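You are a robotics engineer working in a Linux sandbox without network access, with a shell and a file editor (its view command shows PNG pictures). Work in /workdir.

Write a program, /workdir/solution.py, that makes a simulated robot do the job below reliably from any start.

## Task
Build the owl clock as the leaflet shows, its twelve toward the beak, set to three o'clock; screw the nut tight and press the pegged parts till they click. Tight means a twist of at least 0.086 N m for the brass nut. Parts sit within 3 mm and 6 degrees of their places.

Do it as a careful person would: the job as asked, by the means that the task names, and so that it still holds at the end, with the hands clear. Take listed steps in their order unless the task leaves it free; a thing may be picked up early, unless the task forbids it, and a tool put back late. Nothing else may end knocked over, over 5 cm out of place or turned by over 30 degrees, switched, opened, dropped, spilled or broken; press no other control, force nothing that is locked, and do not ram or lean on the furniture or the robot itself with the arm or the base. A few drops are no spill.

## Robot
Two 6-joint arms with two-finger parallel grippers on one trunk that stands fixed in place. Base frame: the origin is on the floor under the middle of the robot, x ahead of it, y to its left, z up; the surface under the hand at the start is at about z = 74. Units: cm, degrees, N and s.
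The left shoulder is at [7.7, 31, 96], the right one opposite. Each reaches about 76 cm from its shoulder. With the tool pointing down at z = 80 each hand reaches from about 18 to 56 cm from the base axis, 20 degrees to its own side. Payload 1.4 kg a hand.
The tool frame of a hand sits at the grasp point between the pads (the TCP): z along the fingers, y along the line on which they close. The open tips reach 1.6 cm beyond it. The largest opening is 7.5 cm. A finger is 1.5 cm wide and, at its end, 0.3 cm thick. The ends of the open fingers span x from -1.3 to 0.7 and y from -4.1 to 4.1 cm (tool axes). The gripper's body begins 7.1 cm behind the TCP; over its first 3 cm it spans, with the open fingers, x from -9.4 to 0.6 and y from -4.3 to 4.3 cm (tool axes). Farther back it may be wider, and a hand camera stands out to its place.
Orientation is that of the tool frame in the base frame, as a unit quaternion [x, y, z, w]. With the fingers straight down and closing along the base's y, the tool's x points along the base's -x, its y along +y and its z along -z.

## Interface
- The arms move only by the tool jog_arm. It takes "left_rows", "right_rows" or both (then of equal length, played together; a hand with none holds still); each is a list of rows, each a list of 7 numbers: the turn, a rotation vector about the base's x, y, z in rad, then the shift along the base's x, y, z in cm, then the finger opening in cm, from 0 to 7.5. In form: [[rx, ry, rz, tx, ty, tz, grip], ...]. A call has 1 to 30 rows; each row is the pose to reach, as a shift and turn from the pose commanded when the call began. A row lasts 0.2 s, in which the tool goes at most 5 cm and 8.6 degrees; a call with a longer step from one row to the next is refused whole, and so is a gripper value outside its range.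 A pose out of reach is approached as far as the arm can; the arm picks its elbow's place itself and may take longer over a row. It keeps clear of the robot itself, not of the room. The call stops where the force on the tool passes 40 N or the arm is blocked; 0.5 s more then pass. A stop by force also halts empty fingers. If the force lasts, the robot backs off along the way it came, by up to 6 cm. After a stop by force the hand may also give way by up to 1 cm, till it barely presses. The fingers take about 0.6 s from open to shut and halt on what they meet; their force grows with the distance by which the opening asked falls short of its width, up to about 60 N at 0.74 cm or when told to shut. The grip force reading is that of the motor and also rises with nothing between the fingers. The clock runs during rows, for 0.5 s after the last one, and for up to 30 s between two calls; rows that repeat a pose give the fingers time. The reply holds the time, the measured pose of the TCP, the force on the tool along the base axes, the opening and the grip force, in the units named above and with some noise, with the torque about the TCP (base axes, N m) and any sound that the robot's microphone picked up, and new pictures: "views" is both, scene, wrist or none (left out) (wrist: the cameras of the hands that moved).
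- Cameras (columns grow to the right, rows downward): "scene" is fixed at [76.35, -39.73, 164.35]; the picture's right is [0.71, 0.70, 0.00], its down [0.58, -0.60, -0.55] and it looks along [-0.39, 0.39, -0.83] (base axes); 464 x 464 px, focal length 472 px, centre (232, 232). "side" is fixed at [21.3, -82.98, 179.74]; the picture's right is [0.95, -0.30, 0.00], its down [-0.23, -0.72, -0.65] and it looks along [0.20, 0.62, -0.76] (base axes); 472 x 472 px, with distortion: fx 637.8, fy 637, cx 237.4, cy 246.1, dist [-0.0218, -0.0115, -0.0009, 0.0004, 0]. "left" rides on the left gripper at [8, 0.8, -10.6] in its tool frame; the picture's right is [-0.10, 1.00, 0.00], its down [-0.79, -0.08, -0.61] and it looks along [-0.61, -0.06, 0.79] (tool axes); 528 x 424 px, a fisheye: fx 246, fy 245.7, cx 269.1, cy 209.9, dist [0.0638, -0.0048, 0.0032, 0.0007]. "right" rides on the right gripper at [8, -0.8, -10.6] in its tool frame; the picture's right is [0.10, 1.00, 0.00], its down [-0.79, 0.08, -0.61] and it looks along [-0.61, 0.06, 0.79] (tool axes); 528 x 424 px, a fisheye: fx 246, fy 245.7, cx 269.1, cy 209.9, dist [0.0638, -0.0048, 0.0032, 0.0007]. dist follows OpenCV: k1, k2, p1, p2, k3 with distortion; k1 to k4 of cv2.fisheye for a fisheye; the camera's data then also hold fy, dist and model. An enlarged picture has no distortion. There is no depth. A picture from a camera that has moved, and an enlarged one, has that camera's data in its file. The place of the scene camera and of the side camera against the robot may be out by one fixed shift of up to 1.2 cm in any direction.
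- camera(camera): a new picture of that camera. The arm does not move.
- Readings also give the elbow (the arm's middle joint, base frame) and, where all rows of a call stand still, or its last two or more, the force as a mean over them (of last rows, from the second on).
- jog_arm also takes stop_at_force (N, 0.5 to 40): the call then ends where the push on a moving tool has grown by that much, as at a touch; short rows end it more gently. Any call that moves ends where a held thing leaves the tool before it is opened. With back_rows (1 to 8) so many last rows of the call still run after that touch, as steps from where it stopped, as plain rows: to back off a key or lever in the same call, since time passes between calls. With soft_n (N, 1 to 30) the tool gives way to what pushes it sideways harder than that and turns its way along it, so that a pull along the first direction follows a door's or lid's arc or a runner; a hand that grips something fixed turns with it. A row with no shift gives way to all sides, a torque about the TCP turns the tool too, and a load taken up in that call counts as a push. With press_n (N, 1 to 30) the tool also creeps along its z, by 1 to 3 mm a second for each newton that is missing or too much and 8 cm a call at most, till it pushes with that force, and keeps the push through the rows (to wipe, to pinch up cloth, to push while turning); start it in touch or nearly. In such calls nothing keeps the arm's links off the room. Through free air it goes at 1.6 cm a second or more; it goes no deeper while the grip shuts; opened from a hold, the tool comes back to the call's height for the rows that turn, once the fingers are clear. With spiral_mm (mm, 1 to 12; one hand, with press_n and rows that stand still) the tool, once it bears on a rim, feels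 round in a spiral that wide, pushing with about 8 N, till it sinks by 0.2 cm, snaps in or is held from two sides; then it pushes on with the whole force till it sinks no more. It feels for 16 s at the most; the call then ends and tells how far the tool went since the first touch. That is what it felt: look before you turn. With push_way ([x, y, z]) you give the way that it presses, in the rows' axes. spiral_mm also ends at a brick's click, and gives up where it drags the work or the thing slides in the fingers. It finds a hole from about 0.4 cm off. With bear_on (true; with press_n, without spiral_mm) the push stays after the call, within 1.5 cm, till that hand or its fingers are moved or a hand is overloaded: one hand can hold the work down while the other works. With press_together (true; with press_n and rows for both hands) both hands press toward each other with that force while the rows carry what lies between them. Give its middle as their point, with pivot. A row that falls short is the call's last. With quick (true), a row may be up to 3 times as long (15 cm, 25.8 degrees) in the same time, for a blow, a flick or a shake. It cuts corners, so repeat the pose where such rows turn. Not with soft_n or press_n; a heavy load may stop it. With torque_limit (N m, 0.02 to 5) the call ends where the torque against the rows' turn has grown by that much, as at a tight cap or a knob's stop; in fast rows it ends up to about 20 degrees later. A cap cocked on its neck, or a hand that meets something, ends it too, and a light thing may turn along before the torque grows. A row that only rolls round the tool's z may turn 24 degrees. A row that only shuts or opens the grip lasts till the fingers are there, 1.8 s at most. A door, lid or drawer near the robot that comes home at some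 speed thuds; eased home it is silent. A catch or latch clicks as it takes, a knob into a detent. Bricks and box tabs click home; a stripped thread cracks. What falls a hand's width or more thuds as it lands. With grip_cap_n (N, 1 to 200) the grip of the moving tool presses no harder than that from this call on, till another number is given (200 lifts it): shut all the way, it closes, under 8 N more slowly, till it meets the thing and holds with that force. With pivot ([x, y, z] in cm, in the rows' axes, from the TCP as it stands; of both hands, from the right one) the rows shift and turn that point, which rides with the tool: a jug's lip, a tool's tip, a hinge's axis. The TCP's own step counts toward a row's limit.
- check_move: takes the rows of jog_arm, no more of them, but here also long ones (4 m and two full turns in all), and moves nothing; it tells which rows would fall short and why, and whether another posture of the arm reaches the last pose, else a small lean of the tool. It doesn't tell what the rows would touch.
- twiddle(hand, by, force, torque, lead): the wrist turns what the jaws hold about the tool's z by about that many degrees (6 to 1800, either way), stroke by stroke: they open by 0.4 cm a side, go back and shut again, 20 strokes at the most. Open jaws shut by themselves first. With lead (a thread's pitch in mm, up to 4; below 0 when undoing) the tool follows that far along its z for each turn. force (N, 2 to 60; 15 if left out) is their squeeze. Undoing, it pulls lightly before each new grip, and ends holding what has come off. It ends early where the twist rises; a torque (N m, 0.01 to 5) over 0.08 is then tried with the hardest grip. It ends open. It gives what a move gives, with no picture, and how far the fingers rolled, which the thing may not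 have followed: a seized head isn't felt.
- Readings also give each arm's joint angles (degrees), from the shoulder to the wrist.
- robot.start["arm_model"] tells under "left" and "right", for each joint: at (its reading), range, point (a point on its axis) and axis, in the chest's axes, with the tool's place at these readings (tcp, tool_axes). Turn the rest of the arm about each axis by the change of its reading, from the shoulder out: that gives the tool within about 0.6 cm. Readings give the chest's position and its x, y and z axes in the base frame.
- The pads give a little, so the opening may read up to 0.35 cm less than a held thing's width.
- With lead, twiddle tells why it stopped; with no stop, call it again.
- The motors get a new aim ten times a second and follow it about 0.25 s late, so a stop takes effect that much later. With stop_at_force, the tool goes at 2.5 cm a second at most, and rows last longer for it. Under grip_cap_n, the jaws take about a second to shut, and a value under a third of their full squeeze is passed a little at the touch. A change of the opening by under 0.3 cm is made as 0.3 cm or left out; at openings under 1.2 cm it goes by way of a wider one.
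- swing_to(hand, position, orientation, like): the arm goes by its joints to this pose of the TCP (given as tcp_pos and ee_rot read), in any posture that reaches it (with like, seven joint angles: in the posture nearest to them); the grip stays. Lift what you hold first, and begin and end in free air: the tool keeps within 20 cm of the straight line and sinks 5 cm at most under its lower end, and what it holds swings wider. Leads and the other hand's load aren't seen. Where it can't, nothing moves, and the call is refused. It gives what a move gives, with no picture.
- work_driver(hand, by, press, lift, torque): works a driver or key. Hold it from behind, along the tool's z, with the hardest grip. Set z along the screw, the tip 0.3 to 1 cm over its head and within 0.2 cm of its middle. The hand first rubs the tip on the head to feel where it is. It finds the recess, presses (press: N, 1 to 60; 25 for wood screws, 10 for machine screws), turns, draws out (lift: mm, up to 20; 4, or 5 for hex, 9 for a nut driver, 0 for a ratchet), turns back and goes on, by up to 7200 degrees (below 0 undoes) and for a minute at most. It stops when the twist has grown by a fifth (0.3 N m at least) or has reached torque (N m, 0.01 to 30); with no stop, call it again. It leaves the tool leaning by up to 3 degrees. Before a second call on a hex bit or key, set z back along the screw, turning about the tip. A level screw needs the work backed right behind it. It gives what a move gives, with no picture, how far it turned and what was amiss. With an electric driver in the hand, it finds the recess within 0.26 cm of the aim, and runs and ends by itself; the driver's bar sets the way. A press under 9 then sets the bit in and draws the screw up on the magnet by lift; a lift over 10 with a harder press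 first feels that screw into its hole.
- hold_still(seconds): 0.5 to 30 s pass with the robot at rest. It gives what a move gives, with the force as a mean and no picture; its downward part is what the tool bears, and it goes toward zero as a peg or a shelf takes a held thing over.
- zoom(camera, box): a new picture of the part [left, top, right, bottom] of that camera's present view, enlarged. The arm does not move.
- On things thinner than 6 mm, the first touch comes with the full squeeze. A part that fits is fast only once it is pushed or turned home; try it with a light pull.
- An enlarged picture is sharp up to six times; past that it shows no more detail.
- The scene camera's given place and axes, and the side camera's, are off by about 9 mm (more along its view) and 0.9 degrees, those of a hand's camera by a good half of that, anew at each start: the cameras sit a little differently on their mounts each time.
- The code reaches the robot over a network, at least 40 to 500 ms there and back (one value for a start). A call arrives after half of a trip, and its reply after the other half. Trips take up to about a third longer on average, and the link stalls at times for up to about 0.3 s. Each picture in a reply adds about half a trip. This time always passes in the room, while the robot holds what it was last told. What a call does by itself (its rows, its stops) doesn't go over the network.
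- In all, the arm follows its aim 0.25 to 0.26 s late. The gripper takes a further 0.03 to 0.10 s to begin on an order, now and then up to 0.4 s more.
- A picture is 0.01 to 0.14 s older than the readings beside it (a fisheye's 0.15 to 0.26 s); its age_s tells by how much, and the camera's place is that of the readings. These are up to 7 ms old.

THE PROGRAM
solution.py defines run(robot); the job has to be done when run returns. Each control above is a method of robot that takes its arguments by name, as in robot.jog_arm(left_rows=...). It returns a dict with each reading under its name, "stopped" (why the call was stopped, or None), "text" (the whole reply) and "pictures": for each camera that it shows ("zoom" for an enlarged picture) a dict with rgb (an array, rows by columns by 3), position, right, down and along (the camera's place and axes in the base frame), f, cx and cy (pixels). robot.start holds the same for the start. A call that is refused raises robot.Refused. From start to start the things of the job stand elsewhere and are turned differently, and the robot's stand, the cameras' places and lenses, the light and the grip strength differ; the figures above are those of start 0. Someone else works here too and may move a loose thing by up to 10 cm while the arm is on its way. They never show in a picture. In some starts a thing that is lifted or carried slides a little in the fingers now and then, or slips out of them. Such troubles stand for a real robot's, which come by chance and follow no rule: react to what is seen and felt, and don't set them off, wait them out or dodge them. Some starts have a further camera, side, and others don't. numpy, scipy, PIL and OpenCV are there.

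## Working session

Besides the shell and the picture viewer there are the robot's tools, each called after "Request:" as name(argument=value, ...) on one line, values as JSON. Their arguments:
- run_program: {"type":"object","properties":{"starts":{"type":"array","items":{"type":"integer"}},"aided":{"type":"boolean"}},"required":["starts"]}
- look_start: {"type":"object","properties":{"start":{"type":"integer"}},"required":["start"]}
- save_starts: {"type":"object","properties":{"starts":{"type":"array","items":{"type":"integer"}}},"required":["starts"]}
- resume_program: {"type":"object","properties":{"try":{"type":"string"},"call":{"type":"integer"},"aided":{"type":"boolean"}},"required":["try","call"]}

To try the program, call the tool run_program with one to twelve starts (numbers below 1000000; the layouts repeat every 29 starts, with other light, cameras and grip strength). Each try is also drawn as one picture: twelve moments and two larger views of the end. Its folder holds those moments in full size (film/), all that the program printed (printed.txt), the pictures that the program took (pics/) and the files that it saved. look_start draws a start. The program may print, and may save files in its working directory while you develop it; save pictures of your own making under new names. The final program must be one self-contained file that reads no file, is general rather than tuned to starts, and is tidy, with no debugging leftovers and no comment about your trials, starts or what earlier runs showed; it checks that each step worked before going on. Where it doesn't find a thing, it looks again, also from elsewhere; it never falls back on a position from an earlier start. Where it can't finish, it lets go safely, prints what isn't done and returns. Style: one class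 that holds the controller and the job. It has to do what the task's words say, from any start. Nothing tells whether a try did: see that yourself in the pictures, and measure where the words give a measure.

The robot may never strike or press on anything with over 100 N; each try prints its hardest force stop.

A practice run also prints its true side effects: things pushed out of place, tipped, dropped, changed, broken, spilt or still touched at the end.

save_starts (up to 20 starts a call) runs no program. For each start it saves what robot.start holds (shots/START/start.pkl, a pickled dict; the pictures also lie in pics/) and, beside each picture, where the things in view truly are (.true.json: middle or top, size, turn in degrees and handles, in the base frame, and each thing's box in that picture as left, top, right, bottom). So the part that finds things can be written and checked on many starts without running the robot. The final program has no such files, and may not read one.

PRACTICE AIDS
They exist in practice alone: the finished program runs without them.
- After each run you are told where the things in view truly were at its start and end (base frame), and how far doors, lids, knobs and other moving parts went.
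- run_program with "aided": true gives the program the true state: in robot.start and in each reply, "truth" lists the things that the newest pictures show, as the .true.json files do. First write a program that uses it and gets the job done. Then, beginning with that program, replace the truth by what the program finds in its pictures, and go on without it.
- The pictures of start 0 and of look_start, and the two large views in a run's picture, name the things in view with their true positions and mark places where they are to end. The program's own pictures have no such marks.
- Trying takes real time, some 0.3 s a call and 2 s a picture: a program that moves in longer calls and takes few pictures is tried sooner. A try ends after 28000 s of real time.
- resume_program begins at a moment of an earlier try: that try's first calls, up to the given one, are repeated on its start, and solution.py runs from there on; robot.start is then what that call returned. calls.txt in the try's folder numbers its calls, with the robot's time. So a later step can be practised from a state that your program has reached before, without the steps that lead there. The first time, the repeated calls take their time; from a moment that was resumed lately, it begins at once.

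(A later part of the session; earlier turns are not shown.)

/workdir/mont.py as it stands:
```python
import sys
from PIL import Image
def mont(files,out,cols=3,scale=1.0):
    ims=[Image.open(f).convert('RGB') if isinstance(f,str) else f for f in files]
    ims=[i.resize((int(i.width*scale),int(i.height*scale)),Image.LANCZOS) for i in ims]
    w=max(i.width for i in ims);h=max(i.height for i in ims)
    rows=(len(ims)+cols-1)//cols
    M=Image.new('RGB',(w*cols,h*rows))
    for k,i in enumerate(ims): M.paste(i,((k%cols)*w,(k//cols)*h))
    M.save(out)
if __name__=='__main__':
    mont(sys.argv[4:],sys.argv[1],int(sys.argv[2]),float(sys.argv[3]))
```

```bash
cd /workdir && cat src/e_planning.py src/f_finding.py
```

```text
    # -------------------------------------------------------------- keeping clear

    def lying(self, without=None):
        return [thing for thing in self.things
                if thing is not without and all(thing is not arm.holds for arm in self.arms)]

    def relief(self, without=None, margin=.25):
        """A map of the heights of the lying things, each grown by the margin."""
        heights = np.full(MAP_SHAPE, TABLE, 'f4')
        solids = [(apply(self.place(thing), body.corners), body.opaque)
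                  for thing in self.lying(without) for body in thing.model]
        for corners, filled in sorted(solids, key=lambda item: item[0][:, 2].max()):
            outline = cv2.convexHull(map_cells(corners).astype('i4')[:, ::-1].copy())
            cv2.drawContours(heights, [outline], 0, float(corners[:, 2].max()), cv2.FILLED if filled else 1)
        return grown(heights, margin)

    @staticmethod
    def clearance(heights, tools, points):
        """How far points, riding with one tool pose or many, stay above a map of heights."""
        world = points @ np.swapaxes(tools[..., :3, :3], -1, -2) + tools[..., None, :3, 3]
        cells = map_cells(world)
        return (world[..., 2] - heights[cells[..., 0], cells[..., 1]]).min(-1)

    @staticmethod
    def hand_points(arm, *gaps):
        """Points on the fingers at these openings and on the camera, in the tool's frame."""
        camera = arm.mount[:3, 3] + stack(box(0, 0, 1.1), -1.1, 1.1)
        return np.vstack([FINGER_POINTS * [1, side, 1] + [0, side * gap / 2, 0]
                          for gap in gaps for side in (-1, 1)] + [camera])

    def load_points(self, arm):
        """Points on the hand and on what it holds, in the tool's frame."""
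        points = self.hand_points(arm, arm.gap, arm.grip)
        if arm.holds is None:
            return points
        return np.vstack([points] + [apply(arm.holds.in_hand, body.points[::4]) for body in arm.holds.model])

    def park(self, arm):
        self.travel(arm, upright(27, arm.shoulder[1] * 1.5, 94, np.sign(arm.shoulder[1]) * 35 * DEG), 88)

    def use(self, arm):
        """Gives this arm the table: the other one goes aside."""
        if self.working is not arm:
            self.park(self.working)
            self.working = arm

    def travel(self, arm, goal, height=0., **options):
        """Rises over what lies on the way, swings across by the joints and comes down to the goal."""
        self.use(arm)
        self.anchor(arm)
        arm.approaches = 0
        start = self.tool(arm)
        q0, q1 = arm.q, self.joints_for(arm, goal)
        shares = np.linspace(0, 1, int(np.abs(q1 - q0).max() / (2 * DEG)) + 2)
        swing = np.array([forward(arm.shoulder, q0 + share * (q1 - q0)) for share in shares])
        swing[:, :3, 3] += np.outer(1 - shares, (start - swing[0])[:3, 3]) + np.outer(shares, (goal - swing[-1])[:3, 3])
        heights = self.relief(margin=1.5)
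        if np.linalg.norm((goal - start)[:2, 3]) > 6:
            heights = np.maximum(heights, TABLE + (2.9 if arm.holds else 6.4))
        above = self.clearance(heights, swing, self.load_points(arm))
        height = max(height, (swing[:, 2, 3] - above).max() + 1.3)
        swing[:, 2, 3] = np.interp(shares, (0, 1), (max(height, start[2, 3]), max(height, goal[2, 3])))
        first, last = (raised(T, max(0, height - T[2, 3])) for T in (start, goal))
        path = [*self.line(arm, start, first), *self.joints_for(arm, swing[1:-1]), *self.line(arm, last, last)]
        return self.glide(arm, path + self.line(arm, last, goal), **options)

    def shift(self, arm, goal, **options):
        """Goes straight to the goal."""
        return self.glide(arm, self.line(arm, self.tool(arm), goal), **options)

    def creep(self, arm, shift, pace=.5, hold=1, **options):
        """Shifts the commanded pose, so that joints that are under way keep their lag."""
        count = int(np.linalg.norm(shift) / pace) + 1
        aims = [pose(np.multiply(shift, k / count)) @ arm.aim for k in range(1, count + 1)]
        return self.play(arm, aims + aims[-1:] * hold, **options)

    # -------------------------------------------------------------- fine moves

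    def play_joints(self, arm, aims, **options):
        return self.play(arm, [forward(arm.shoulder, q) for q in aims], **options)

    def approach(self, arm, goal):
        """Backs off upward and comes to the goal with every joint arriving from its usual side."""
        side = (WAYS < 0).astype(int), np.arange(6)
        q = self.joints_for(arm, goal, WAYS)
        end = q + arm.friction[side]
        away = end - WAYS * (RUN_UP + 2 * FRICTION)
        rising = np.where([0, 1, 1, 0, 0, 0], away, backward(arm.shoulder, arm.aim)[0])
        arm.approaches += 1
        self.play_joints(arm, [rising, away, away, *np.linspace(end - WAYS * RUN_UP, end, 6), end, end - WAYS * EASE])
        note('approach', (q - arm.q) / DEG, (goal - self.tool(arm))[:3, 3])
        arm.friction[side] += np.clip(q - arm.q, -.8 * DEG, .8 * DEG) / min(8, .7 + arm.approaches)

    def slopes(self, arm, q=None):
        """How the tool shifts and turns in the world as each joint turns."""
        q = arm.q if q is None else q
        here = self.tool(arm, q=q)
        moved = [self.tool(arm, q=q + change) for change in 1e-4 * np.eye(6)]
        return np.array([np.r_[(T - here)[:3, 3], turn_of(T @ inverse(here))] for T in moved]).T / 1e-4

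    def miss(self, arm, goal):
        """The world shift and turn by which the held part falls short of a goal."""
        here = self.place(arm.holds)
        return np.r_[(goal - here)[:3, 3], turn_of(goal @ inverse(here))]

    def landing_miss(self, arm, goal):
        """The miss that will be left when the shoulder alone has brought the part down to the goal."""
        miss, arc = self.miss(arm, goal), self.slopes(arm)[:, 1]
        return miss - arc * miss[2] / arc[2]

    def dip(self, arm, depth):
        """Lowers the tool by the shoulder alone, while friction holds the other joints."""
        rest = backward(arm.shoulder, arm.aim)[0]
        end = rest.copy()
        end[1] = arm.q[1] + arm.friction[0, 1] - depth / self.slopes(arm)[2, 1]
        return self.play_joints(arm, [*np.linspace(rest, end, 7)[1:], end])

    def strain(self, arm, force, q=None):
        """By how much each motor has to be set off from its joint to press straight down with a force."""
        return -force * self.slopes(arm, q)[2] / 100 / STIFFNESS

    def push(self, arm, force):
        lead = np.where(WAYS > 0, *arm.friction) * [.4, 1, 1, 1, .4, .4]
        start, end = backward(arm.shoulder, arm.aim)[0], arm.q + lead + self.strain(arm, force)
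        return self.play_joints(arm, [*np.linspace(start, end, 5)[1:], end])

    def relax(self, arm):
        """Takes the push off."""
        return self.play_joints(arm, np.linspace(backward(arm.shoulder, arm.aim)[0], arm.q, 5)[1:])

    # -------------------------------------------------------------- planning

    @staticmethod
    def openings(grasp):
        """The openings with which the fingers may come down round a part, the widest first."""
        return [min(7.5, grasp.width + spare) for spare in (2., 1.1)]

    def grasp_costs(self, arm, grasps, places, maps, spare):
        """For a part lying at each of the places, what each grasp costs; inf where it can't be done."""
        tools = places[..., None, :, :] @ np.array([grasp.tool for grasp in grasps])
        room = np.minimum(self.room(arm, tools), self.room(arm, raised(tools, 3)) + .1)
        costs = np.where(room > 0, 4 * (1 - np.minimum(room, 1)) ** 2, np.inf)
        for index, grasp in enumerate(grasps):
            points = self.hand_points(arm, grasp.width, min(7.5, grasp.width + spare))
            for heights, penalty in zip(maps, (np.inf, 1.5)):
                open_ = np.isfinite(costs[..., index])
                if open_.any():
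                    blocked = self.clearance(heights, tools[..., index, :, :][open_], points) < .05
                    costs[..., index][open_] += np.where(blocked, penalty, 0)
        return costs

    def goal_of(self, job):
        """Where a step's part belongs. The parts on the shaft are centred on the movement."""
        goal = self.place(self.board) @ job.place
        if job.top > 6:
            goal[:2, 3] = self.place(self.named('movement')[0])[:2, 3]
        return goal

    def named(self, kind):
        return [thing for thing in self.things if thing.kind == kind]

    def placing_costs(self, arm, job, part):
        """What each grasp costs at a step's place, and the turn that a round part should have there."""
        grasps = GRASPS[job.kind]
        maps = [self.relief(part, margin) for margin in (.2, .5)]
        costs = self.grasp_costs(arm, grasps, self.goal_of(job)[None], maps, .9)[0]
        costs += [grasp.cost + ((grasp.lean / DEG - 5) / 10) ** 2 for grasp in grasps]
        if job.kind == 'nut':
            strokes = self.plan_strokes(self.goal_of(job))
            costs += [abs(wrap(self.heading(self.goal_of(job) @ grasp.tool) - strokes.start + .3))
                      if strokes.arm is arm and strokes.lean == grasp.lean else np.inf for grasp in grasps]
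        turns = np.zeros(len(grasps))
        if job.kind in ROUND:
            best = costs.reshape(-1, len(LEANS)).argmin(0) * len(LEANS) + np.arange(len(LEANS))
            best = np.resize(best, len(grasps))
            turns = np.array([grasps[b].heading - grasp.heading for b, grasp in zip(best, grasps)])
            costs = costs[best]
        return costs, turns

    def free_spots(self, part, yaws):
        """Poses on the free table, between the things, where the part could be laid down."""
        outlines = [apply(self.place(thing), body.corners)[:, :2] for thing in self.things for body in thing.model]
        self.known_table = cv2.convexHull(np.vstack(outlines + [self.known_table]).astype('f4'))[:, 0]
        spots = np.array([flat(x, y, TABLE, yaw) for x in np.arange(24, 56, 2.) for y in np.arange(-34, 56, 2.)
                          if cv2.pointPolygonTest(self.known_table, (x, y), True) > 3 for yaw in yaws])
        points = np.vstack([body.points[::3] for body in part.model] + [np.zeros((1, 3))]) * [1, 1, 0]
        return spots[self.clearance(self.relief(part, 1.6), spots, points) > -.01]

    def plan(self, job, part):
        """The cheapest next move for a part: to its place, or to a spot where it can be taken anew."""
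        grasps, here = GRASPS[job.kind], self.place(part)
        maps = [self.relief(part, margin) for margin in (.3, .9)]
        plans, picks, ends = [], [], []
        for arm in self.arms:
            picking = self.grasp_costs(arm, grasps, here[None], maps, 1.1)[0]
            placing, turns = self.placing_costs(arm, job, part)
            best = (picking + placing).argmin()
            plans.append(Record(cost=picking[best] + placing[best], arm=arm, part=part, grasp=grasps[best],
                                turn=turns[best], spot=None))
            picking += [grasp.cost / 3 + (grasp.lean / DEG / 35) ** 2 for grasp in grasps]
            picks += [(picking[k], arm, grasps[k]) for k in picking.argsort()[:5] if np.isfinite(picking[k])]
            ends += [(placing[k], arm, grasps[k]) for k in placing.argsort()[:24] if np.isfinite(placing[k])]
        least = min((end[0] for end in ends), default=np.inf) + REGRASP_COST
        if picks and min(plan.cost for plan in plans) > least:
            spots = self.free_spots(part, [0] if part.kind in ROUND else np.arange(0, 360, 20) * DEG)
            onward = np.min([cost + self.grasp_costs(arm, [grasp], spots, maps, 1.1)[:, 0]
                             for cost, arm, grasp in ends], axis=0)
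            onward += np.linalg.norm(spots[:, :2, 3] - here[:2, 3], axis=1) / 60
            order = onward.argsort()[:400]
            for cost, arm, grasp in picks:
                yaws = np.arange(0, 360, 30) * DEG if job.kind in ROUND else np.zeros(1)
                turned = spots[order, None] @ spin(2, yaws)
                total = cost + onward[order, None] + self.grasp_costs(arm, [grasp], turned, maps, 1.1)[..., 0]
                best = np.unravel_index(total.argmin(), total.shape)
                plans.append(Record(cost=total[best] + REGRASP_COST, arm=arm, part=part, grasp=grasp,
                                    turn=0., spot=turned[best]))
        return min(plans, key=lambda plan: plan.cost)

    # -------------------------------------------------------------- finding the things

    def viewpoint(self, arm, target, back, height, turn=0., lean=8 * DEG):
        """The pose at a height that stands back from a target, or as near to that as the arm gets."""
        away = target[:2] - arm.shoulder[:2]
        heading = np.arctan2(away[1], away[0]) + turn
        for distance in np.arange(max(np.linalg.norm(away) - back, 25), 24, -1.):
            T = upright(*(arm.shoulder[:2] + distance * unit(away)), height, heading, lean)
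            if self.room(arm, T) > .3:
                break
        return T

    def overviews(self, arm):
        """Poses from which the arm's half of the table shows: its middle, near, far and far middle part."""
        side = np.sign(arm.shoulder[1])
        return [upright(x, 10 + side * y, z, -side * yaw * DEG, lean * DEG)
                for x, y, z, yaw, lean in ((33, 10, 99, 20, 22), (27, 32, 99, 0, 20), (47, 32, 97, 0, 28), (46, 12, 96, 20, 26))]

    def look_at(self, arm, thing, span=0.):
        return self.measure(arm, self.snap(arm, self.bounds(thing, 1 + span)), thing, span)

    def look_at_board(self, arm):
        """Measures the board from where the hand is, also where it has been moved."""
        picture = self.snap(arm)
        fit = self.board and self.measure(arm, picture, self.board)
        if fit and fit.score > .62:
            return fit
        found = find_board(top_view(picture, self.camera(arm), self.hand_screens(arm)))
        if found is None:
            return fit
        if self.board is None:
            self.board = self.add_thing('board', found)
            self.loosen(self.board, 4)
        log('  board sought', fit and fit.score, six(inverse(self.place(self.board)) @ found))
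        return self.measure(arm, picture, self.board, 1.4, found) or fit

    def seek_board(self, arm):
        """Looks for the board from higher and higher up."""
        views = [self.viewpoint(arm, self.place(self.board)[:3, 3], 6, 91, 0, 16 * DEG)] if self.board else []
        for view in views + self.overviews(arm):
            self.travel(arm, view, hold=1)
            if self.look_at_board(arm):
                return
        raise RuntimeError('the owl board is not to be seen')

    def calibrate_arm(self, arm):
        """Learns the arm's errors by looking at the board in postures like those of the work."""
        for back, z, turn, lean in ((4, 90, 0, 12), (2, 85, -50, 0), (2, 85, 50, 0), (4, 86, 0, 28),
                                    (4, 84, 95, 0), (4, 84, -95, 0), (8, 81, 10, 8)):
            middle = apply(self.place(self.board), [0, 4, 0])
            self.travel(arm, self.viewpoint(arm, middle, back, z, turn * DEG, lean * DEG), hold=1)
            if not self.look_at_board(arm):
                self.seek_board(arm)

    def missing(self, kind):
        return sum(job.kind == kind for job in self.steps) > len(self.named(kind))

    def forget(self, part):
        self.things = [thing for thing in self.things if thing is not part]

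    def scan(self, arm):
        """Looks over the table from where the hand is and takes in the parts that are missing."""
        picture = self.snap(arm)
        self.measure(arm, picture, self.board, 1.)
        back = inverse(self.camera(arm))
        known = [(thing.model[4 * (thing is self.board):], back @ self.place(thing), 0) for thing in self.lying()]
        view = top_view(picture, self.camera(arm), self.hand_screens(arm) + known)
        blobs = find_blobs(view, view['bare'] | view['blue'])
        eye = self.camera(arm)[:3, 3]
        for blob in sorted(blobs, key=lambda blob: np.linalg.norm(blob.middle - eye)):
            if np.linalg.norm(blob.middle - eye) < 56 and any(map(self.missing, blob.kinds)):
                self.identify(arm, blob)

    def identify(self, arm, blob):
        """Takes an enlarged picture of a blob and adds the part whose model fits it best."""
        picture = self.snap(arm, blob.middle + stack(circle(np.sqrt(blob.area) * .7 + 2), 0))
        camera = self.camera(arm)
        spot, on = blob.middle + (camera[:3, 3] - blob.middle) * 1.2 / (camera[2, 3] - blob.middle[2]), self.board
        local = apply(inverse(self.place(on)), spot)
        if not any((plate.planes @ [*local[:2], .6, 1]).max() < 0 for plate in on.model[:4]):
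            spot, on = blob.middle, None
        fits = {}
        for kind in blob.kinds:
            model = MODELS[kind]
            guess = inverse(camera) @ flat(*(spot[:2] - middle_of(model)), spot[2] - .5)
            turns = [0.] if kind in ROUND else np.arange(0, 360, 8) * DEG
            start = search_plane(picture, model, guess, 1.4, turns, self.hand_screens(arm))
            spread = np.diag([.5, .5, .2, .01, .01, 1e-3 if kind in ROUND else .15]) ** 2
            fits[kind] = fit_edges(picture, model, start, spread, self.hand_screens(arm))
        kind = max(fits, key=lambda kind: fits[kind].score)
        found = camera @ fits[kind].pose
        log('blob', blob.middle[:2], round(blob.area, 1), {k: round(float(f.score), 2) for k, f in fits.items()}, six(found))
        if (fits[kind].score > .6 and self.missing(kind)
                and all(np.linalg.norm((self.place(other) - found)[:2, 3]) > 2.3 for other in self.named(kind))):
            part = self.add_thing(kind, flat(*found[:2, 3], spot[2] - .5, yaw_of(found)), on)
            if not self.measure(arm, picture, part, .4):
                self.forget(part)

    def survey(self):
        """Calibrates each arm and camera, and finds the board and the parts."""
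        for arm in self.arms[::-1]:
            views = self.overviews(arm)
            self.travel(arm, views[0], 90, hold=1)
            self.calibrate_camera(arm)
            if not self.look_at_board(arm):
                self.seek_board(arm)
            self.calibrate_arm(arm)
            for view in views[1:3]:
                self.travel(arm, view, hold=1)
                self.scan(arm)
        for kind in LOOKS:
            self.seek(kind)

    def seek(self, kind, near=None):
        """Looks for the missing parts of a kind: round the place near if given, then everywhere."""
        views = []
        if near is not None:
            views = [(self.working, self.viewpoint(self.working, near, back, z, turn * DEG, lean * DEG))
                     for back, z, turn, lean in ((6, 92, 0, 12), (14, 94, 25, 24), (0, 90, -30, 16))]
        for arm in sorted(self.arms, key=lambda arm: arm is not self.working):
            views += [(arm, view) for view in self.overviews(arm)[::-1]]
        for arm, view in views + [(arm, flat(2, 5, -4) @ view @ spin(2, 15 * DEG)) for arm, view in views[:-9:-1]]:
            if not self.missing(kind):
                return
            arm.grip = 7.5
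            self.travel(arm, view, hold=1)
            self.scan(arm)
        if self.missing(kind):
            raise RuntimeError(f'no {kind} is to be seen')
```

```bash
cd /workdir && cat src/g_handling.py; cat exp.py; cat lay.py; cat t2.py
```

```text
    # -------------------------------------------------------------- taking and laying down

    def lose(self, part, reason):
        self.lost_at = self.place(part)[:3, 3]
        self.forget(part)
        raise InterruptedError(f'the {part.kind} {reason}')

    def come_over(self, arm, part, tool, above):
        """Brings the tool a little above a pose that is given in a part's frame, correcting by sight."""
        planned = self.place(part)
        self.travel(arm, raised(planned @ tool, 5), hold=1)
        if part.on:
            self.look_at_board(arm)
        if not self.look_at(arm, part, 1.8):
            self.lose(part, 'is not where it was')
        change = step_between(planned, self.place(part))
        if np.linalg.norm(change[:2]) > 1.2 or abs(change[5]) > 12 * DEG:
            raise InterruptedError(f'the {part.kind} lies a little elsewhere')
        for _ in range(4):
            self.approach(arm, raised(self.place(part) @ tool, above))
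            if not (self.look_at(arm, part) or self.look_at(arm, part, 1.)):
                self.lose(part, 'has gone from under the hand')
            if np.linalg.norm((self.place(part) @ tool - self.tool(arm))[:2, 3]) < .22:
                break

    def come_down(self, arm, goal):
        for _ in range(3):
            if (goal - self.tool(arm))[2, 3] < -.07:
                self.shift(arm, goal, speed=.5, hold=1)

    def rise(self, arm, height):
        self.shift(arm, raised(self.tool(arm), height), hold=1)

    def hold(self, arm, part):
        part.taken = part.in_hand = inverse(self.tool(arm)) @ self.place(part)
        part.width, arm.holds = arm.gap, part

    def take(self, arm, part, grasp):
        """Shuts the fingers on a part with a grasp."""
        goal, heights = self.place(part) @ grasp.tool, self.relief(part, .5)
        arm.grip = next((gap for gap in self.openings(grasp)
                         if self.clearance(heights, goal, self.hand_points(arm, gap)) > .05), self.openings(grasp)[-1])
        self.come_over(arm, part, grasp.tool, grasp.high - grasp.low + .6)
        self.come_down(arm, self.place(part) @ grasp.tool)
        at = six(inverse(self.place(part) @ grasp.tool) @ self.tool(arm))
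        opening = arm.grip
        self.set_grip(arm, 0, grip_cap_n=CARRY_GRIP)
        self.loosen(part, .3)
        log('gripped at', at, 'gap', arm.gap, grasp.width)
        if not -.5 < arm.gap - grasp.width < .3:
            self.set_grip(arm, opening)
            raise InterruptedError(f'the fingers have missed the {part.kind}')
        self.look_at(arm, part, .6)
        self.hold(arm, part)

    def look_at_held(self, arm, picture=None):
        fit = self.measure_held(arm, picture or self.snap(arm, self.bounds(arm.holds, 1)))
        if not fit:
            raise InterruptedError(f'the {arm.holds.kind} has slid in the fingers')
        return fit

    def pick(self, arm, part, grasp):
        self.take(arm, part, grasp)
        self.rise(arm, 1.8)
        fit = self.look_at_held(arm)
        log('lifted', six(grasp.tool @ part.taken), six(grasp.tool @ part.in_hand), fit.score)

    def let_go(self, arm, on=None, spare=1.):
        part = arm.holds
        place = self.place(part)
        arm.holds = None
        self.put(part, place, on, .3)
        self.set_grip(arm, arm.gap + spare)

    def lay_down(self, arm, spot):
        part = arm.holds
        self.travel(arm, raised(spot @ inverse(part.in_hand), 2.5), hold=1)
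        self.measure_held(arm, self.snap(arm, self.bounds(part, 1)))
        self.approach(arm, raised(spot @ inverse(part.in_hand), .8))
        self.creep(arm, [0, 0, TABLE - self.place(part)[2, 3] - .2])
        self.let_go(arm)
        part.z = TABLE
        self.rise(arm, 3)
        if not self.look_at(arm, part, 1.2):
            self.lose(part, 'is not where it was laid down')

    def put_aside(self, arm):
        """Lays the held part on the nearest free spot that the hand reaches."""
        part = arm.holds
        grasp = Record(tool=inverse(part.in_hand), width=part.width)
        spots = self.free_spots(part, np.arange(0, 360, 20) * DEG)
        maps = [self.relief(part, margin) for margin in (.3, .9)]
        costs = self.grasp_costs(arm, [grasp], spots, maps, 1.1)[:, 0]
        costs += np.linalg.norm((spots - self.place(part))[:, :2, 3], axis=1) / 15
        self.lay_down(arm, spots[costs.argmin()])

    def drag(self, arm, part, touch, spot):
        """Draws a part that no grasp reaches along the table, with the shut fingertips on its top."""
        arm.grip = 0.
        self.come_over(arm, part, touch.tool, .9)
        self.dip(arm, (self.tool(arm) - self.place(part) @ touch.tool)[2, 3] + .4)
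        path = self.line(arm, self.tool(arm), spot @ touch.tool)
        self.glide(arm, [q + self.strain(arm, 2, q) for q in path], speed=1., hold=1)
        start = self.place(part)
        self.put(part, self.tool(arm) @ inverse(touch.tool))
        part.z = TABLE
        log('dragged', six(start), six(self.place(part)), force(self, arm))
        self.rise(arm, 4)
        self.lose(part, 'has been drawn nearer')

    def recover(self):
        """After a setback, gets the working hand empty and clear of the table."""
        arm = self.working
        part = arm.holds
        if part and arm.gap < part.width - .35:
            self.lost_at, arm.holds = self.place(part)[:3, 3], None
            self.forget(part)
        if self.tool(arm)[2, 3] < TABLE + 9:
            self.rise(arm, TABLE + 10 - self.tool(arm)[2, 3] if arm.holds else 4)
        if arm.holds:
            self.put_aside(arm)

    # -------------------------------------------------------------- fitting a part

    def look_at_work(self, arm, job):
        """Measures the board, the held part and the shaft, if the part is to go on it."""
        part, before = arm.holds, self.goal_of(job)
        if not self.look_at_board(arm):
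            self.rise(arm, 3)
            self.seek_board(arm)
            return False
        goal = self.goal_of(job)
        picture = self.snap(arm, np.vstack([self.bounds(part, 1), apply(goal, stack(circle(2.5), 0))]))
        fits = [self.look_at_held(arm, picture),
                self.measure(arm, picture, self.named('movement')[0] if job.top > 6 else self.board)]
        note('look', [fit and round(float(fit.score), 2) for fit in fits], six(inverse(part.taken) @ part.in_hand))
        return np.linalg.norm((goal - before)[:2, 3]) < 1

    def mouth(self, job, turn):
        """The part's pose where it just meets its peg or shaft."""
        return raised(self.goal_of(job) @ flat(yaw=turn), job.top - job.place[2, 3])

    def come_over_peg(self, arm, job, turn):
        """Carries the held part to 2 cm above its peg."""
        for _ in range(4):
            part = arm.holds
            seated = self.goal_of(job) @ flat(yaw=turn) @ inverse(part.in_hand)
            if min(self.room(arm, seated), self.room(arm, raised(seated, job.top - job.place[2, 3] + 2))) < -.08:
                break
            self.travel(arm, raised(self.mouth(job, turn), 2) @ inverse(part.in_hand), hold=1)
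            if self.look_at_work(arm, job):
                tips = apply(inverse(part.in_hand), self.hand_points(arm, arm.gap))[:, 2].min()
                if tips > -.03:
                    return
                break
        raise InterruptedError(f'the {job.kind} cannot be put in as it is held')

    def thread_on(self, arm, job, turn):
        """Lowers the held part over its peg or shaft. Each miss tells where the peg is not."""
        def catches(offsets):
            distances = np.linalg.norm(OFFSETS - offsets[..., None, :], axis=-1)
            return 1 / (1 + (distances / job.slack) ** 6)

        self.come_over_peg(arm, job, turn)
        along = flat(yaw=self.heading(self.tool(arm)))[:2, :2]
        belief = (1 + ((OFFSETS @ along / [.075, .055]) ** 2).sum(1) / 4) ** -3
        for attempt in range(12):
            chances = catches(OFFSETS) @ belief
            for count in range(12):
                arc = self.slopes(arm)[:3, 1]
                hover = arc * HOVER / arc[2] + [*OFFSETS[chances.argmax()], 0]
                self.approach(arm, pose(hover) @ self.mouth(job, turn) @ inverse(arm.holds.in_hand))
                if count == 0 and not self.look_at_work(arm, job):
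                    self.come_over_peg(arm, job, turn)
                    continue
                landing = -self.landing_miss(arm, self.mouth(job, turn))[:2]
                if catches(landing) @ belief > chances.max() * (.85 - .05 * count):
                    break
            self.dip(arm, .7 - self.miss(arm, self.mouth(job, turn))[2])
            depth = self.miss(arm, self.mouth(job, turn))[2]
            if depth < .24:
                self.push(arm, 4)
            log('dip', job.kind, attempt, count, landing @ along, depth, self.miss(arm, self.mouth(job, turn))[2])
            if self.miss(arm, self.mouth(job, turn))[2] > .24 or self.clicked():
                return
            belief = belief * (1 - .85 * catches(landing))
        raise InterruptedError(f'the {job.kind} does not find its peg')

    def height_over_seat(self, arm, job):
        return -self.miss(arm, self.goal_of(job))[2]

    def slide_down(self, arm, job):
        """Slides a part that is on its peg down till it is near its seat or held up."""
        for attempt in range(2 if job.clicks else 6):
            if self.clicked() or self.height_over_seat(arm, job) < dict(nut=.95, face=.3, eye=.2).get(job.kind, .5):
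                break
            beyond = min(.5, .3 * attempt + (-.05 if job.kind == 'face' else .3))
            self.shift(arm, pose(self.miss(arm, self.goal_of(job))[:3] - [0, 0, beyond]) @ self.tool(arm), speed=.4, hold=1)
            log('slid', self.miss(arm, self.goal_of(job))[:3])

    def clicked(self):
        return any('snap' in sound or 'click' in sound for sound in self.sounds)

    def press_home(self, arm, forces):
        """Presses harder and harder till it clicks."""
        for newtons in forces:
            if self.clicked():
                break
            reply = self.push(arm, newtons)
            log('push', newtons, force(self, arm), self.tool(arm)[2, 3])
            if reply['stopped']:
                break
        self.relax(arm)

    def press_from_above(self, job):
        """Presses a part that sits on its peg with the fingertips."""
        part, (top, gap) = job.part, TOPS[job.kind]
        touches = touch_table(0, 0, top, gap)
        maps = [self.relief(part, margin) for margin in (.1, .4)] if job.top < 6 else []
        costs = [self.grasp_costs(arm, touches, self.place(part)[None], maps, 0)[0]
                 + [(touch.lean / DEG / 12) ** 2 for touch in touches] for arm in self.arms]
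        index, best = np.unravel_index(np.argmin(costs), np.shape(costs))
        arm, touch = self.arms[index], touches[best]
        arm.grip = gap
        self.travel(arm, raised(self.place(part) @ touch.tool, 3), hold=1)
        if not self.look_at_board(arm):
            self.seek_board(arm)
            self.travel(arm, raised(self.place(part) @ touch.tool, 3), hold=1)
        for _ in range(8):
            self.approach(arm, raised(self.place(part) @ touch.tool, .6))
            miss, arc = (self.place(part) @ touch.tool - self.tool(arm))[:3, 3], self.slopes(arm)[:3, 1]
            if np.linalg.norm(miss - arc * miss[2] / arc[2]) < .15:
                break
        self.dip(arm, 1.)
        self.press_home(arm, (6, 12, 17, 22, 26, 30, 34) if job.clicks else (4, 8))
        self.rise(arm, 3)

    def check_seat(self, arm, job):
        """Looks at a part on its peg. Returns how high above its seat it sits and how far it is turned."""
        part = job.part
        if not self.look_at_board(arm):
            self.seek_board(arm)
        picture = self.snap(arm, self.bounds(part, 1.5))
        if job.top > 6:
            self.measure(arm, picture, self.named('movement')[0])
        goal = self.goal_of(job)
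        seat = flat(*goal[:2, 3], self.place(part)[2, 3], yaw_of(self.place(part)))
        spread = np.diag([.035, .035, .3, .01, .01, 1e-3 if part.kind in ROUND else .1]) ** 2
        guess, screens = inverse(self.camera(arm)) @ seat, self.screens(arm, part)
        turns = [0.] if part.kind in ROUND else np.arange(-8, 9) * 4 * DEG
        fit = max((fit_edges(picture, part.model, guess, spread, screens, start, (16, 10, 6, 4, 3))
                   for start in (guess, search_plane(picture, part.model, guess, .5, turns, screens))),
                  key=lambda fit: fit.score)
        log('seat', job.kind, fit.score, fit.step / UNITS, part.z - job.place[2, 3], rel(self, job.kind))
        if fit.score < .5 or fit.count < 14 or np.linalg.norm(fit.step[:2]) > .25:
            return None
        found = nudge(seat, fit.step)
        self.put(part, flat(*found[:3, 3], yaw_of(found)), self.board, .05)
        return Record(height=(found - goal)[2, 3], turn=0. if part.kind in ROUND else wrap(yaw_of(found) - yaw_of(goal)))

    # -------------------------------------------------------------- the nut

    @staticmethod
    def heading(tool):
        return np.arctan2(-tool[0, 1], tool[1, 1])

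    def plan_strokes(self, place):
        """The arm, the lean and the two headings between which the nut can be turned farthest."""
        plans = []
        for arm, lean in itertools.product(self.arms, LEANS):
            headings = np.arctan2(*(place[:3, 3] - arm.shoulder)[1::-1]) + np.arange(110, -111, -5) * DEG
            tool = tool_on_part(Record(x=0, y=0, heading=0, low=.22, high=.6), lean)
            tools = pose(place[:3, 3]) @ spin(2, headings) @ tool
            free = np.minimum(self.room(arm, tools), self.room(arm, raised(tools, 2.5))) > .2
            runs = [[heading for _, heading in run]
                    for fits, run in itertools.groupby(zip(free, headings), lambda pair: pair[0]) if fits]
            longest = max(runs, key=len, default=[0.])
            plans.append(Record(arm=arm, lean=lean, tool=tool, start=longest[0], end=longest[-1]))
        return max(plans, key=lambda plan: plan.start - plan.end - 3 * plan.lean)

    def swing_round(self, arm, tool, centre, angle):
        """The joints' path that turns a tool pose by an angle about the vertical through a centre."""
        return [self.joints_for(arm, pose(centre) @ flat(yaw=turn) @ pose(-centre) @ tool)
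                for turn in np.linspace(0, angle, int(abs(angle) / (6 * DEG)) + 2)]

    def turn_held(self, arm, angle, force, **options):
        """Turns the held part about its own axis while pressing it down. Returns how far it went."""
        before = self.tool(arm)
        path = self.swing_round(arm, before, self.place(arm.holds)[:3, 3], angle)
        self.glide(arm, [q + self.strain(arm, force, q) for q in path], hold=1, **options)
        return wrap(self.heading(self.tool(arm)) - self.heading(before) - angle / 2) + angle / 2

    def retake_nut(self, job, strokes, grip):
        """Turns the open hand back above the nut, looks at it and takes it anew."""
        def goal():
            return flat(*self.goal_of(job)[:2, 3], self.place(nut)[2, 3], strokes.start) @ strokes.tool

        arm, nut = strokes.arm, job.part
        above = raised(self.tool(arm), 1.8)
        if not arm.anchored:
            self.shift(arm, above)
            self.anchor(arm)
        back = (strokes.start - self.heading(above) + 1) % (2 * np.pi) - 1
        self.glide(arm, self.swing_round(arm, above, self.place(nut)[:3, 3], back))
        self.approach(arm, raised(goal(), 1.2))
        expected = nut.z
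        seat = self.check_seat(arm, job)
        nut.z = max(job.place[2, 3], expected + (.4 * (nut.z - expected) if seat else 0))
        self.come_down(arm, goal())
        log('retake', nut.z, six(inverse(goal()) @ self.tool(arm)))
        self.set_grip(arm, 0, grip_cap_n=grip)
        self.put(nut, flat(*self.goal_of(job)[:2, 3], self.place(nut)[2, 3]), self.board, .05)
        self.hold(arm, nut)
from dev import *
def setup(robot):
    j=OwlClockBuilder(tap(robot));L,R=j.arms
    for t in robot.start['truth']:j.add_thing(NAMES[t['name']],truepose(t)@flat(z=74-t['foot_top_z'][0]))
    j.board=B=j.named('board')[0];j.steps=leaflet_steps()
    for arm in (R,L):
        s=1 if arm is L else -1;j.use(arm)
        j.travel(arm,upright(36,s*35,90));j.calibrate_camera(arm)
        c=flat(0,-12*(s<0))@j.place(B)@flat(0,4)
        for dx,dy,z,yaw,lean in[(0,0,88,0,8),(-2,3,84,-50,0),(-2,-3,84,50,0),(2,0,86,0,20),(-4,-4,82,-100,0),(-4,4,86,90,-8),(-6,0,81,10,8)]:
            az=np.arctan2(c[1,3]-s*30,c[0,3]-6);G=upright(c[0,3]+dx,c[1,3]+dy,z,az+yaw*DEG,lean*DEG)
            if j.room(arm,G)<0:continue
            j.travel(arm,G,hold=1);f=j.measure(arm,j.snap(arm),B,span=2.5 if z==88 else 0)
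            if not f:log('board fit failed')
    return j
def fetch(j,job):
    part=min([p for p in j.named(job.kind) if not p.done],key=lambda p:j.plan(job,p).cost)
    for k in range(4):
        p=j.plan(job,part);log('plan',job.kind,p.arm.hand,p.grasp.heading/DEG,p.grasp.lean/DEG,p.cost,None if p.spot is None else six(p.spot))
        if not j.pick(p.arm,part,p.grasp):raise RuntimeError('pick failed')
        if p.spot is None:return p,part
        log('laid',bool(j.lay_down(p.arm,p.spot)))
def offset(j,arm,goal):
    "held part relative to its goal: world shift, rotation"
    P=j.place(arm.holds);return np.r_[(P-goal)[:3,3],turn_of(P@inverse(goal))/DEG]
def look(j,arm,job,goal):
    part=arm.holds;base=j.board if job.top<6 else j.named('movement')[0]
    a=j.measure(arm,j.snap(arm),j.board)
    pic=j.snap(arm,np.vstack([j.bounds(part,1),apply(goal,stack(circle(2.5),0))]))
    b=j.measure_held(arm,pic,HELD_SPREAD);c=j.measure(arm,pic,base)
    return [f and round(float(f.score),2) for f in(a,b,c)]
def hover(j,p,job):
    arm=p.arm;part=arm.holds;goal=lambda:j.goal_of(job)@flat(yaw=p.turn);h=job.top-job.place[2,3]
    j.travel(arm,raised(goal()@inverse(part.in_hand),h+2),hold=1);log('above',look(j,arm,job,goal()),offset(j,arm,goal()))
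    for k in range(5):
        j.approach(arm,raised(goal()@inverse(part.in_hand),h+.3));s=look(j,arm,job,goal());e=offset(j,arm,goal());log('hover',s,e)
        if np.linalg.norm(e[:2])<.07:break
    return goal,h
def wiggle(j,arm,a0=1.2,a1=3.2,n=29,per=7):
    q=backward(arm.shoulder,arm.aim)[0];k=np.arange(n);a=np.linspace(a0,a1,n)*DEG
    return j.play(arm,[forward(arm.shoulder,q+[0,0,0,r*np.cos(t),r*np.sin(t),0]) for r,t in zip(a,k*2*np.pi/per)]+[arm.aim])
import json,os,glob,numpy as np
from shapes import *
def layout(n):
    D=[]
    for f in sorted(glob.glob(f'shots/{n}/pics/*.true.json')):
        t=json.load(open(f));t=t if isinstance(t,list) else t.get('things',t)
        for o in t:
            if o['name'] in NAMES and not any(d['name']==o['name'] and np.allclose(d['centre'],o['centre'],atol=.2) for d in D):D.append(o)
    return D
if __name__=='__main__':
  for n in range(15):
    D=layout(n);s=pickle.load(open(f'shots/{n}/start.pkl','rb'))
    print(n,len(D),' '.join(f"{NAMES[o['name']][:4]}({o['centre'][0]:.0f},{o['centre'][1]:.0f},{o['yaw']:.0f})" for o in sorted(D,key=lambda o:list(NAMES).index(o['name']))),np.round(s['left_tcp_pos']),np.round(s['right_tcp_pos']))
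from dev import *
from lay import layout
print(len(FINGER_POINTS))
for n in map(int,sys.argv[1:]):
    j=OwlClockBuilder(Record(start=pickle.load(open(f'shots/{n}/start.pkl','rb'))))
    for t in layout(n):j.add_thing(NAMES[t['name']],truepose(t))
    j.board=j.named('board')[0];out=[];t0=time.time()
    for job in leaflet_steps():
        part=[p for p in j.named(job.kind) if not p.done][0];s=job.kind+':'
        for k in range(3):
            p=j.plan(job,part)
            if not np.isfinite(p.cost):s+='NONE';break
            s+=f"{p.arm.hand[0]}{p.grasp.lean/DEG:.0f}"
            if p.spot is None:s+=f"={p.cost:.1f}";break
            s+=f"({p.spot[0,3]:.0f},{p.spot[1,3]:.0f})";j.put(part,p.spot)
        j.put(part,j.goal_of(job),j.board);part.done=True;out.append(s)
    print(n,round(time.time()-t0),' '.join(out))
```

View /workdir/start0/pics/000_scene.png

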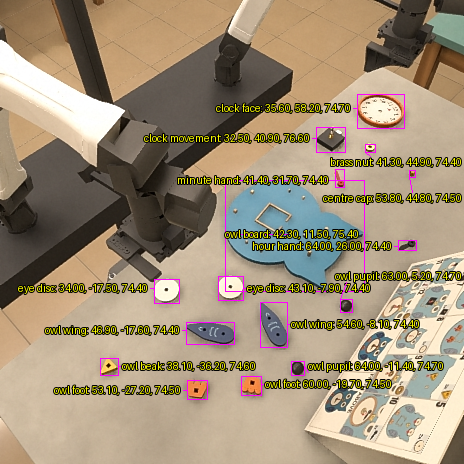

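```bash
cd /workdir && python lay.py; ls runs/001_start0/pics runs/002_start0/pics runs/003_start0/pics runs/004_start0/pics | head -80; cat shots/0/pics/000_scene.true.json | head -c 2500
```

```text
0 16 wing(55,-8,-112) wing(47,-18,-60) foot(60,-20,34) foot(53,-27,-144) beak(38,-36,2) eye(43,-8,108) eye(34,-18,-165) pupi(64,-11,104) pupi(63,5,-121) move(32,41,-1) face(36,58,-36) nut(41,45,159) cap(54,45,-7) hour(64,26,-113) minu(41,32,53) boar(42,12,-82) [34. 50. 96.] [ 34. -19.  95.]
1 16 wing(39,-15,170) wing(37,-32,-86) foot(49,-35,152) foot(57,-6,-89) beak(54,-29,134) eye(67,-9,117) eye(49,-7,-80) pupi(48,-18,21) pupi(32,-18,38) move(41,50,17) face(53,42,-84) nut(38,37,-80) cap(31,43,28) hour(50,56,164) minu(70,33,103) boar(53,12,-84) [ 26.  46. 102.] [ 34. -19.  95.]
2 16 wing(32,-10,10) wing(45,-20,26) foot(26,-7,-96) foot(46,-31,-92) beak(36,-24,16) eye(53,-16,174) eye(46,-40,-65) pupi(39,-10,116) pupi(30,-18,135) move(34,38,6) face(46,35,-169) nut(54,57,178) cap(64,33,-149) hour(25,34,145) minu(34,51,57) boar(45,11,-90) [32.  9. 96.] [ 33. -22.  95.]
3 16 wing(54,-5,-52) wing(60,-28,49) foot(42,-18,15) foot(48,-34,-110) beak(28,2,-6) eye(38,-3,13) eye(47,-25,5) pupi(28,-4,-138) pupi(35,-23,70) move(30,33,173) face(55,37,-147) nut(44,59,165) cap(36,56,-58) hour(30,44,-51) minu(40,51,-22) boar(46,14,-93) [35. 18. 95.] [26. -7. 98.]
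4 16 wing(68,-28,27) wing(52,-12,107) foot(39,-31,99) foot(56,-30,67) beak(33,-30,-30) eye(58,-38,53) eye(41,-15,40) pupi(61,-14,146) pupi(42,-26,70) move(40,60,-166) face(58,41,-102) nut(45,37,-137) cap(42,24,-87) hour(39,40,57) minu(55,27,-81) boar(57,9,1) [31. 12. 96.] [ 29. -17. 100.]
5 16 wing(57,1,-104) wing(66,-6,94) foot(41,-17,-48) foot(36,-28,114) beak(32,0,85) eye(30,-12,67) eye(55,-7,-86) pupi(39,3,-124) pupi(47,-7,140) move(56,65,111) face(44,43,-74) nut(55,48,-47) cap(58,43,-112) hour(31,62,72) minu(31,38,125) boar(43,20,-91) [ 21.  51. 101.] [ 30. -40.  95.]
6 16 wing(50,-13,-97) wing(66,-23,-180) foot(60,-12,91) foot(37,-23,-71) beak(38,-8,28) eye(37,-34,-153) eye(50,-21,118) pupi(52,-31,-90) pupi(65,-5,-17) move(41,34,90) face(55,35,-174) nut(36,45,-20) cap(54,44,-47) hour(49,62,155) minu(40,27,-138) boar(46,8,-84) [31. 13. 95.] [ 27. -45.  99.]
7 16 wing(47,2,93) wing(39,-22,122) foot(57,-11,-21) foot(32,-4,-155) beak(46,-4,-56) eye(56,-22,69) eye(61,-2,81) pupi(55,-3,-10) pupi(48,-17,-148) move(42,39,-18) face(55,42,-82) nut(67,61,-57) cap(68,28,69) hour(52,54,11) minu(69,37,-169) boar(50,19,-88) [34. 20. 95.] [ 36. -47.  95.]
8 16 wing(60,-5,-114) wing(62,-16,64) foot(31,7,44) foot(35,-20,147) beak(37,-10,-116) eye(49,-30,-22) eye(42,-4,-170) pupi(49,-19,-10) pupi(41,-17,-89) move(45,57,-153) face(66,37,-110) nut(42,33,8) cap(51,38,18) hour(65,49,48) minu(46,42,104) boar(51,14,-85) [35. 19. 95.] [ 28. -44. 100.]
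9 16 wing(62,0,145) wing(70,-24,156) foot(47,-22,101) foot(34,-44,50) beak(43,-31,-59) eye(33,-17,-131) eye(44,-44,-15) pupi(38,-33,159) pupi(49,-33,-125) move(43,28,-115) face(47,55,62) nut(30,48,16) cap(37,36,-11) hour(63,27,38) minu(31,26,-82) boar(41,7,-87) [28. 43. 95.] [ 33. -22. 100.]
10 16 wing(66,-12,-111) wing(46,-13,74) foot(55,-16,-104) foot(61,-28,-138) beak(62,-20,20) eye(73,-36,44) eye(54,-24,-58) pupi(70,-24,-88) pupi(37,-25,59) move(48,31,-160) face(61,37,81) nut(38,34,-30) cap(60,27,120) hour(40,51,105) minu(39,41,153) boar(52,10,-97) [ 30.  15. 102.] [ 26. -46.  97.]
11 16 wing(52,-14,-76) wing(55,-28,44) foot(43,-11,-72) foot(37,-32,144) beak(41,-39,-111) eye(70,15,124) eye(70,-39,160) pupi(38,-21,-175) pupi(66,-17,91) move(44,52,43) face(47,29,-104) nut(33,21,-132) cap(74,24,147) hour(34,42,38) minu(58,28,14) boar(49,5,-90) [29. 42. 98.] [ 35. -27.  95.]
12 16 wing(37,-36,102) wing(69,-33,-145) foot(38,-22,-60) foot(48,-16,-87) beak(48,-23,16) eye(69,-17,-10) eye(64,-6,-64) pupi(39,-28,-76) pupi(34,-15,34) move(37,30,9) face(52,38,-155) nut(32,38,171) cap(38,22,95) hour(39,52,-135) minu(30,20,-30) boar(47,5,1) [28. 44. 99.] [ 34. -20.  96.]
13 16 wing(56,-7,-105) wing(40,-13,44) foot(46,-32,-126) foot(30,-6,126) beak(43,-1,-53) eye(56,-15,-98) eye(36,-23,103) pupi(49,-25,25) pupi(55,0,37) move(48,64,57) face(65,48,40) nut(29,37,-163) cap(49,56,113) hour(39,54,100) minu(44,42,83) boar(45,18,-79) [37. 20. 95.] [ 28. -43.  98.]
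14 16 wing(35,-37,26) wing(58,-13,-177) foot(25,-11,108) foot(33,-8,173) beak(30,-27,123) eye(41,-11,149) eye(38,-20,133) pupi(49,-16,-116) pupi(59,-24,15) move(31,36,113) face(44,31,2) nut(43,47,-133) cap(34,28,-65) hour(35,47,73) minu(57,43,-28) boar(39,10,-90) [ 25.  10. 101.] [ 33. -22.  95.]
runs/001_start0/pics:
000_left.json
000_left.png
000_right.json
000_right.png
000_scene.json
000_scene.png
000_side.json
000_side.png
001_zoom.json
001_zoom.png
002_zoom.json
002_zoom.png
003_zoom.json
003_zoom.png
004_zoom.json
004_zoom.png
005_zoom.json
005_zoom.png
006_zoom.json
006_zoom.png
007_zoom.json
007_zoom.png
008_zoom.json
008_zoom.png
009_zoom.json
009_zoom.png
010_zoom.json
010_zoom.png

runs/003_start0/pics:
000_left.json
000_left.png
000_right.json
000_right.png
000_scene.json
000_scene.png
000_side.json
000_side.png
073_left.json
073_left.png
074_zoom.json
074_zoom.png
075_zoom.json
075_zoom.png
076_zoom.json
076_zoom.png

runs/004_start0/pics:
000_left.json
000_left.png
000_right.json
000_right.png
000_scene.json
000_scene.png
000_side.json
000_side.png
{"time_s": 0.0, "things": [{"name": "owl board", "centre": [42.3, 11.5, 75.4], "size": [23.6, 28.9, 2.9], "yaw": -82.0, "tilt": 0, "foot_top_z": [74.0, 76.9], "box": [225, 180, 364, 291]}, {"name": "clock face", "centre": [35.6, 58.2, 74.7], "size": [12.3, 12.3, 1.4], "yaw": -36.0, "tilt": 0, "foot_top_z": [74.0, 75.4], "box": [357, 94, 404, 128]}, {"name": "eye disc", "centre": [43.1, -7.9, 74.4], "size": [5.2, 4.9, 0.9], "yaw": 108.0, "tilt": 0, "foot_top_z": [74.0, 74.9], "box": [218, 276, 243, 300]}, {"name": "eye disc", "centre": [34.0, -17.5, 74.4], "size": [5.2, 4.9, 0.9], "yaw": -165.0, "tilt": 0, "foot_top_z": [74.0, 74.9], "box": [154, 279, 179, 303]}, {"name": "clock movement", "centre": [32.5, 40.9,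 76.6], "size": [5.2, 6.6, 5.2], "yaw": -1.0, "tilt": 0, "foot_top_z": [74.0, 79.2], "box": [316, 127, 345, 152]}, {"name": "brass nut", "centre": [41.3, 44.9, 74.4], "size": [2.4, 2.4, 0.8], "yaw": 159.0, "tilt": 0, "foot_top_z": [74.0, 74.8], "box": [365, 144, 375, 152]}, {"name": "hour hand", "centre": [64.0, 26.0, 74.4], "size": [4.3, 1.5, 0.8], "yaw": -113.0, "tilt": 0, "foot_top_z": [74.0, 74.8], "box": [398, 240, 416, 250]}, {"name": "minute hand", "centre": [41.4, 31.7, 74.4], "size": [1.5, 5.8, 0.8], "yaw": 53.0, "tilt": 0, "foot_top_z": [74.0, 74.8], "box": [335, 169, 344, 187]}, {"name": "centre cap", "centre": [53.8, 44.8, 74.5], "size": [1.3, 1.3, 1.1], "yaw": -7.0, "tilt": 0, "foot_top_z": [74.0, 75.1], "box": [409, 170, 415, 177]}, {"name": "owl wing", "centre": [54.6, -8.1, 74.4], "size": [3.6, 9.8, 0.9], "yaw": -112.0, "tilt": 0, "foot_top_z": [74.0, 74.9], "box": [260, 302, 287, 347]}, {"name": "owl pupil", "centre": [64.0, -11.4, 74.7], "size": [2.4, 2.4, 1.4], "yaw": 104.0, "tilt": 0, "foot_top_z": [74.0, 75.4], "box": [291, 361, 304, 375]}, {"name": "owl foot", "centre": [60.0, -19.7, 74.5], "size": [3.7, 2.9, 0.9], "yaw": 34.0, "tilt": 0, "foot_top_z": [74.0, 74.9], "box": [241, 376, 261, 395]}, {"name": "owl wing", "centre": [46.9, -17.6, 74.4], "size": [3.6, 9.8, 0.9], "yaw": -60.0, "tilt": 0, "foot_top_z": [74.0, 74.9], "box": [186, 322, 234, 344]}, {"name": "owl pupil", "centre": [63.0, 5.2, 74.7], "size": [2.4, 2.4, 1.4], "yaw": -121.0, "tilt": 0, "foot_top_z": [74.0, 75.4], "box": [340, 299, 352, 312]}, {"name": "owl foot", "centre": [53.1, -27.2, 74.5], "size": [3.7, 2.9, 0.9], "yaw": -144.0, "tilt": 0, "foot_top_z": [74.0, 74.9], "box": [187, 380, 207, 399]}, {"name": "owl beak", "centre": [38.1, -36.2, 74.6], "size": [2ls: cannot access 'runs/002_start0/pics':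 No such file or directory
```

```bash
cd /workdir && python mont.py tmp/leaf.png 4 0.6 runs/001_start0/pics/00[1-9]_zoom.png runs/001_start0/pics/010_zoom.png runs/003_start0/pics/07[4-6]_zoom.png runs/003_start0/pics/073_left.png; ls runs/ | head -30; ls tmp | head -80
```

```text
001_start0
003_start0
004_start0
005_start0
006_start0
007_start0
008_start0
009_start0
010_start0
011_start0
012_start0
013_start0
014_start0
015_start0
016_start0
017_start0
018_start0
019_start0
020_start0
021_start0
022_start1
022_start11
022_start12
022_start14
022_start2
022_start4
022_start5
022_start6
022_start7
022_start9
a.png
b.png
board.pkl
cams.pkl
fing.pkl
leaf.png
m.png
m2.png
obs.pkl
parts.pkl
parts2.pkl
src_021
```

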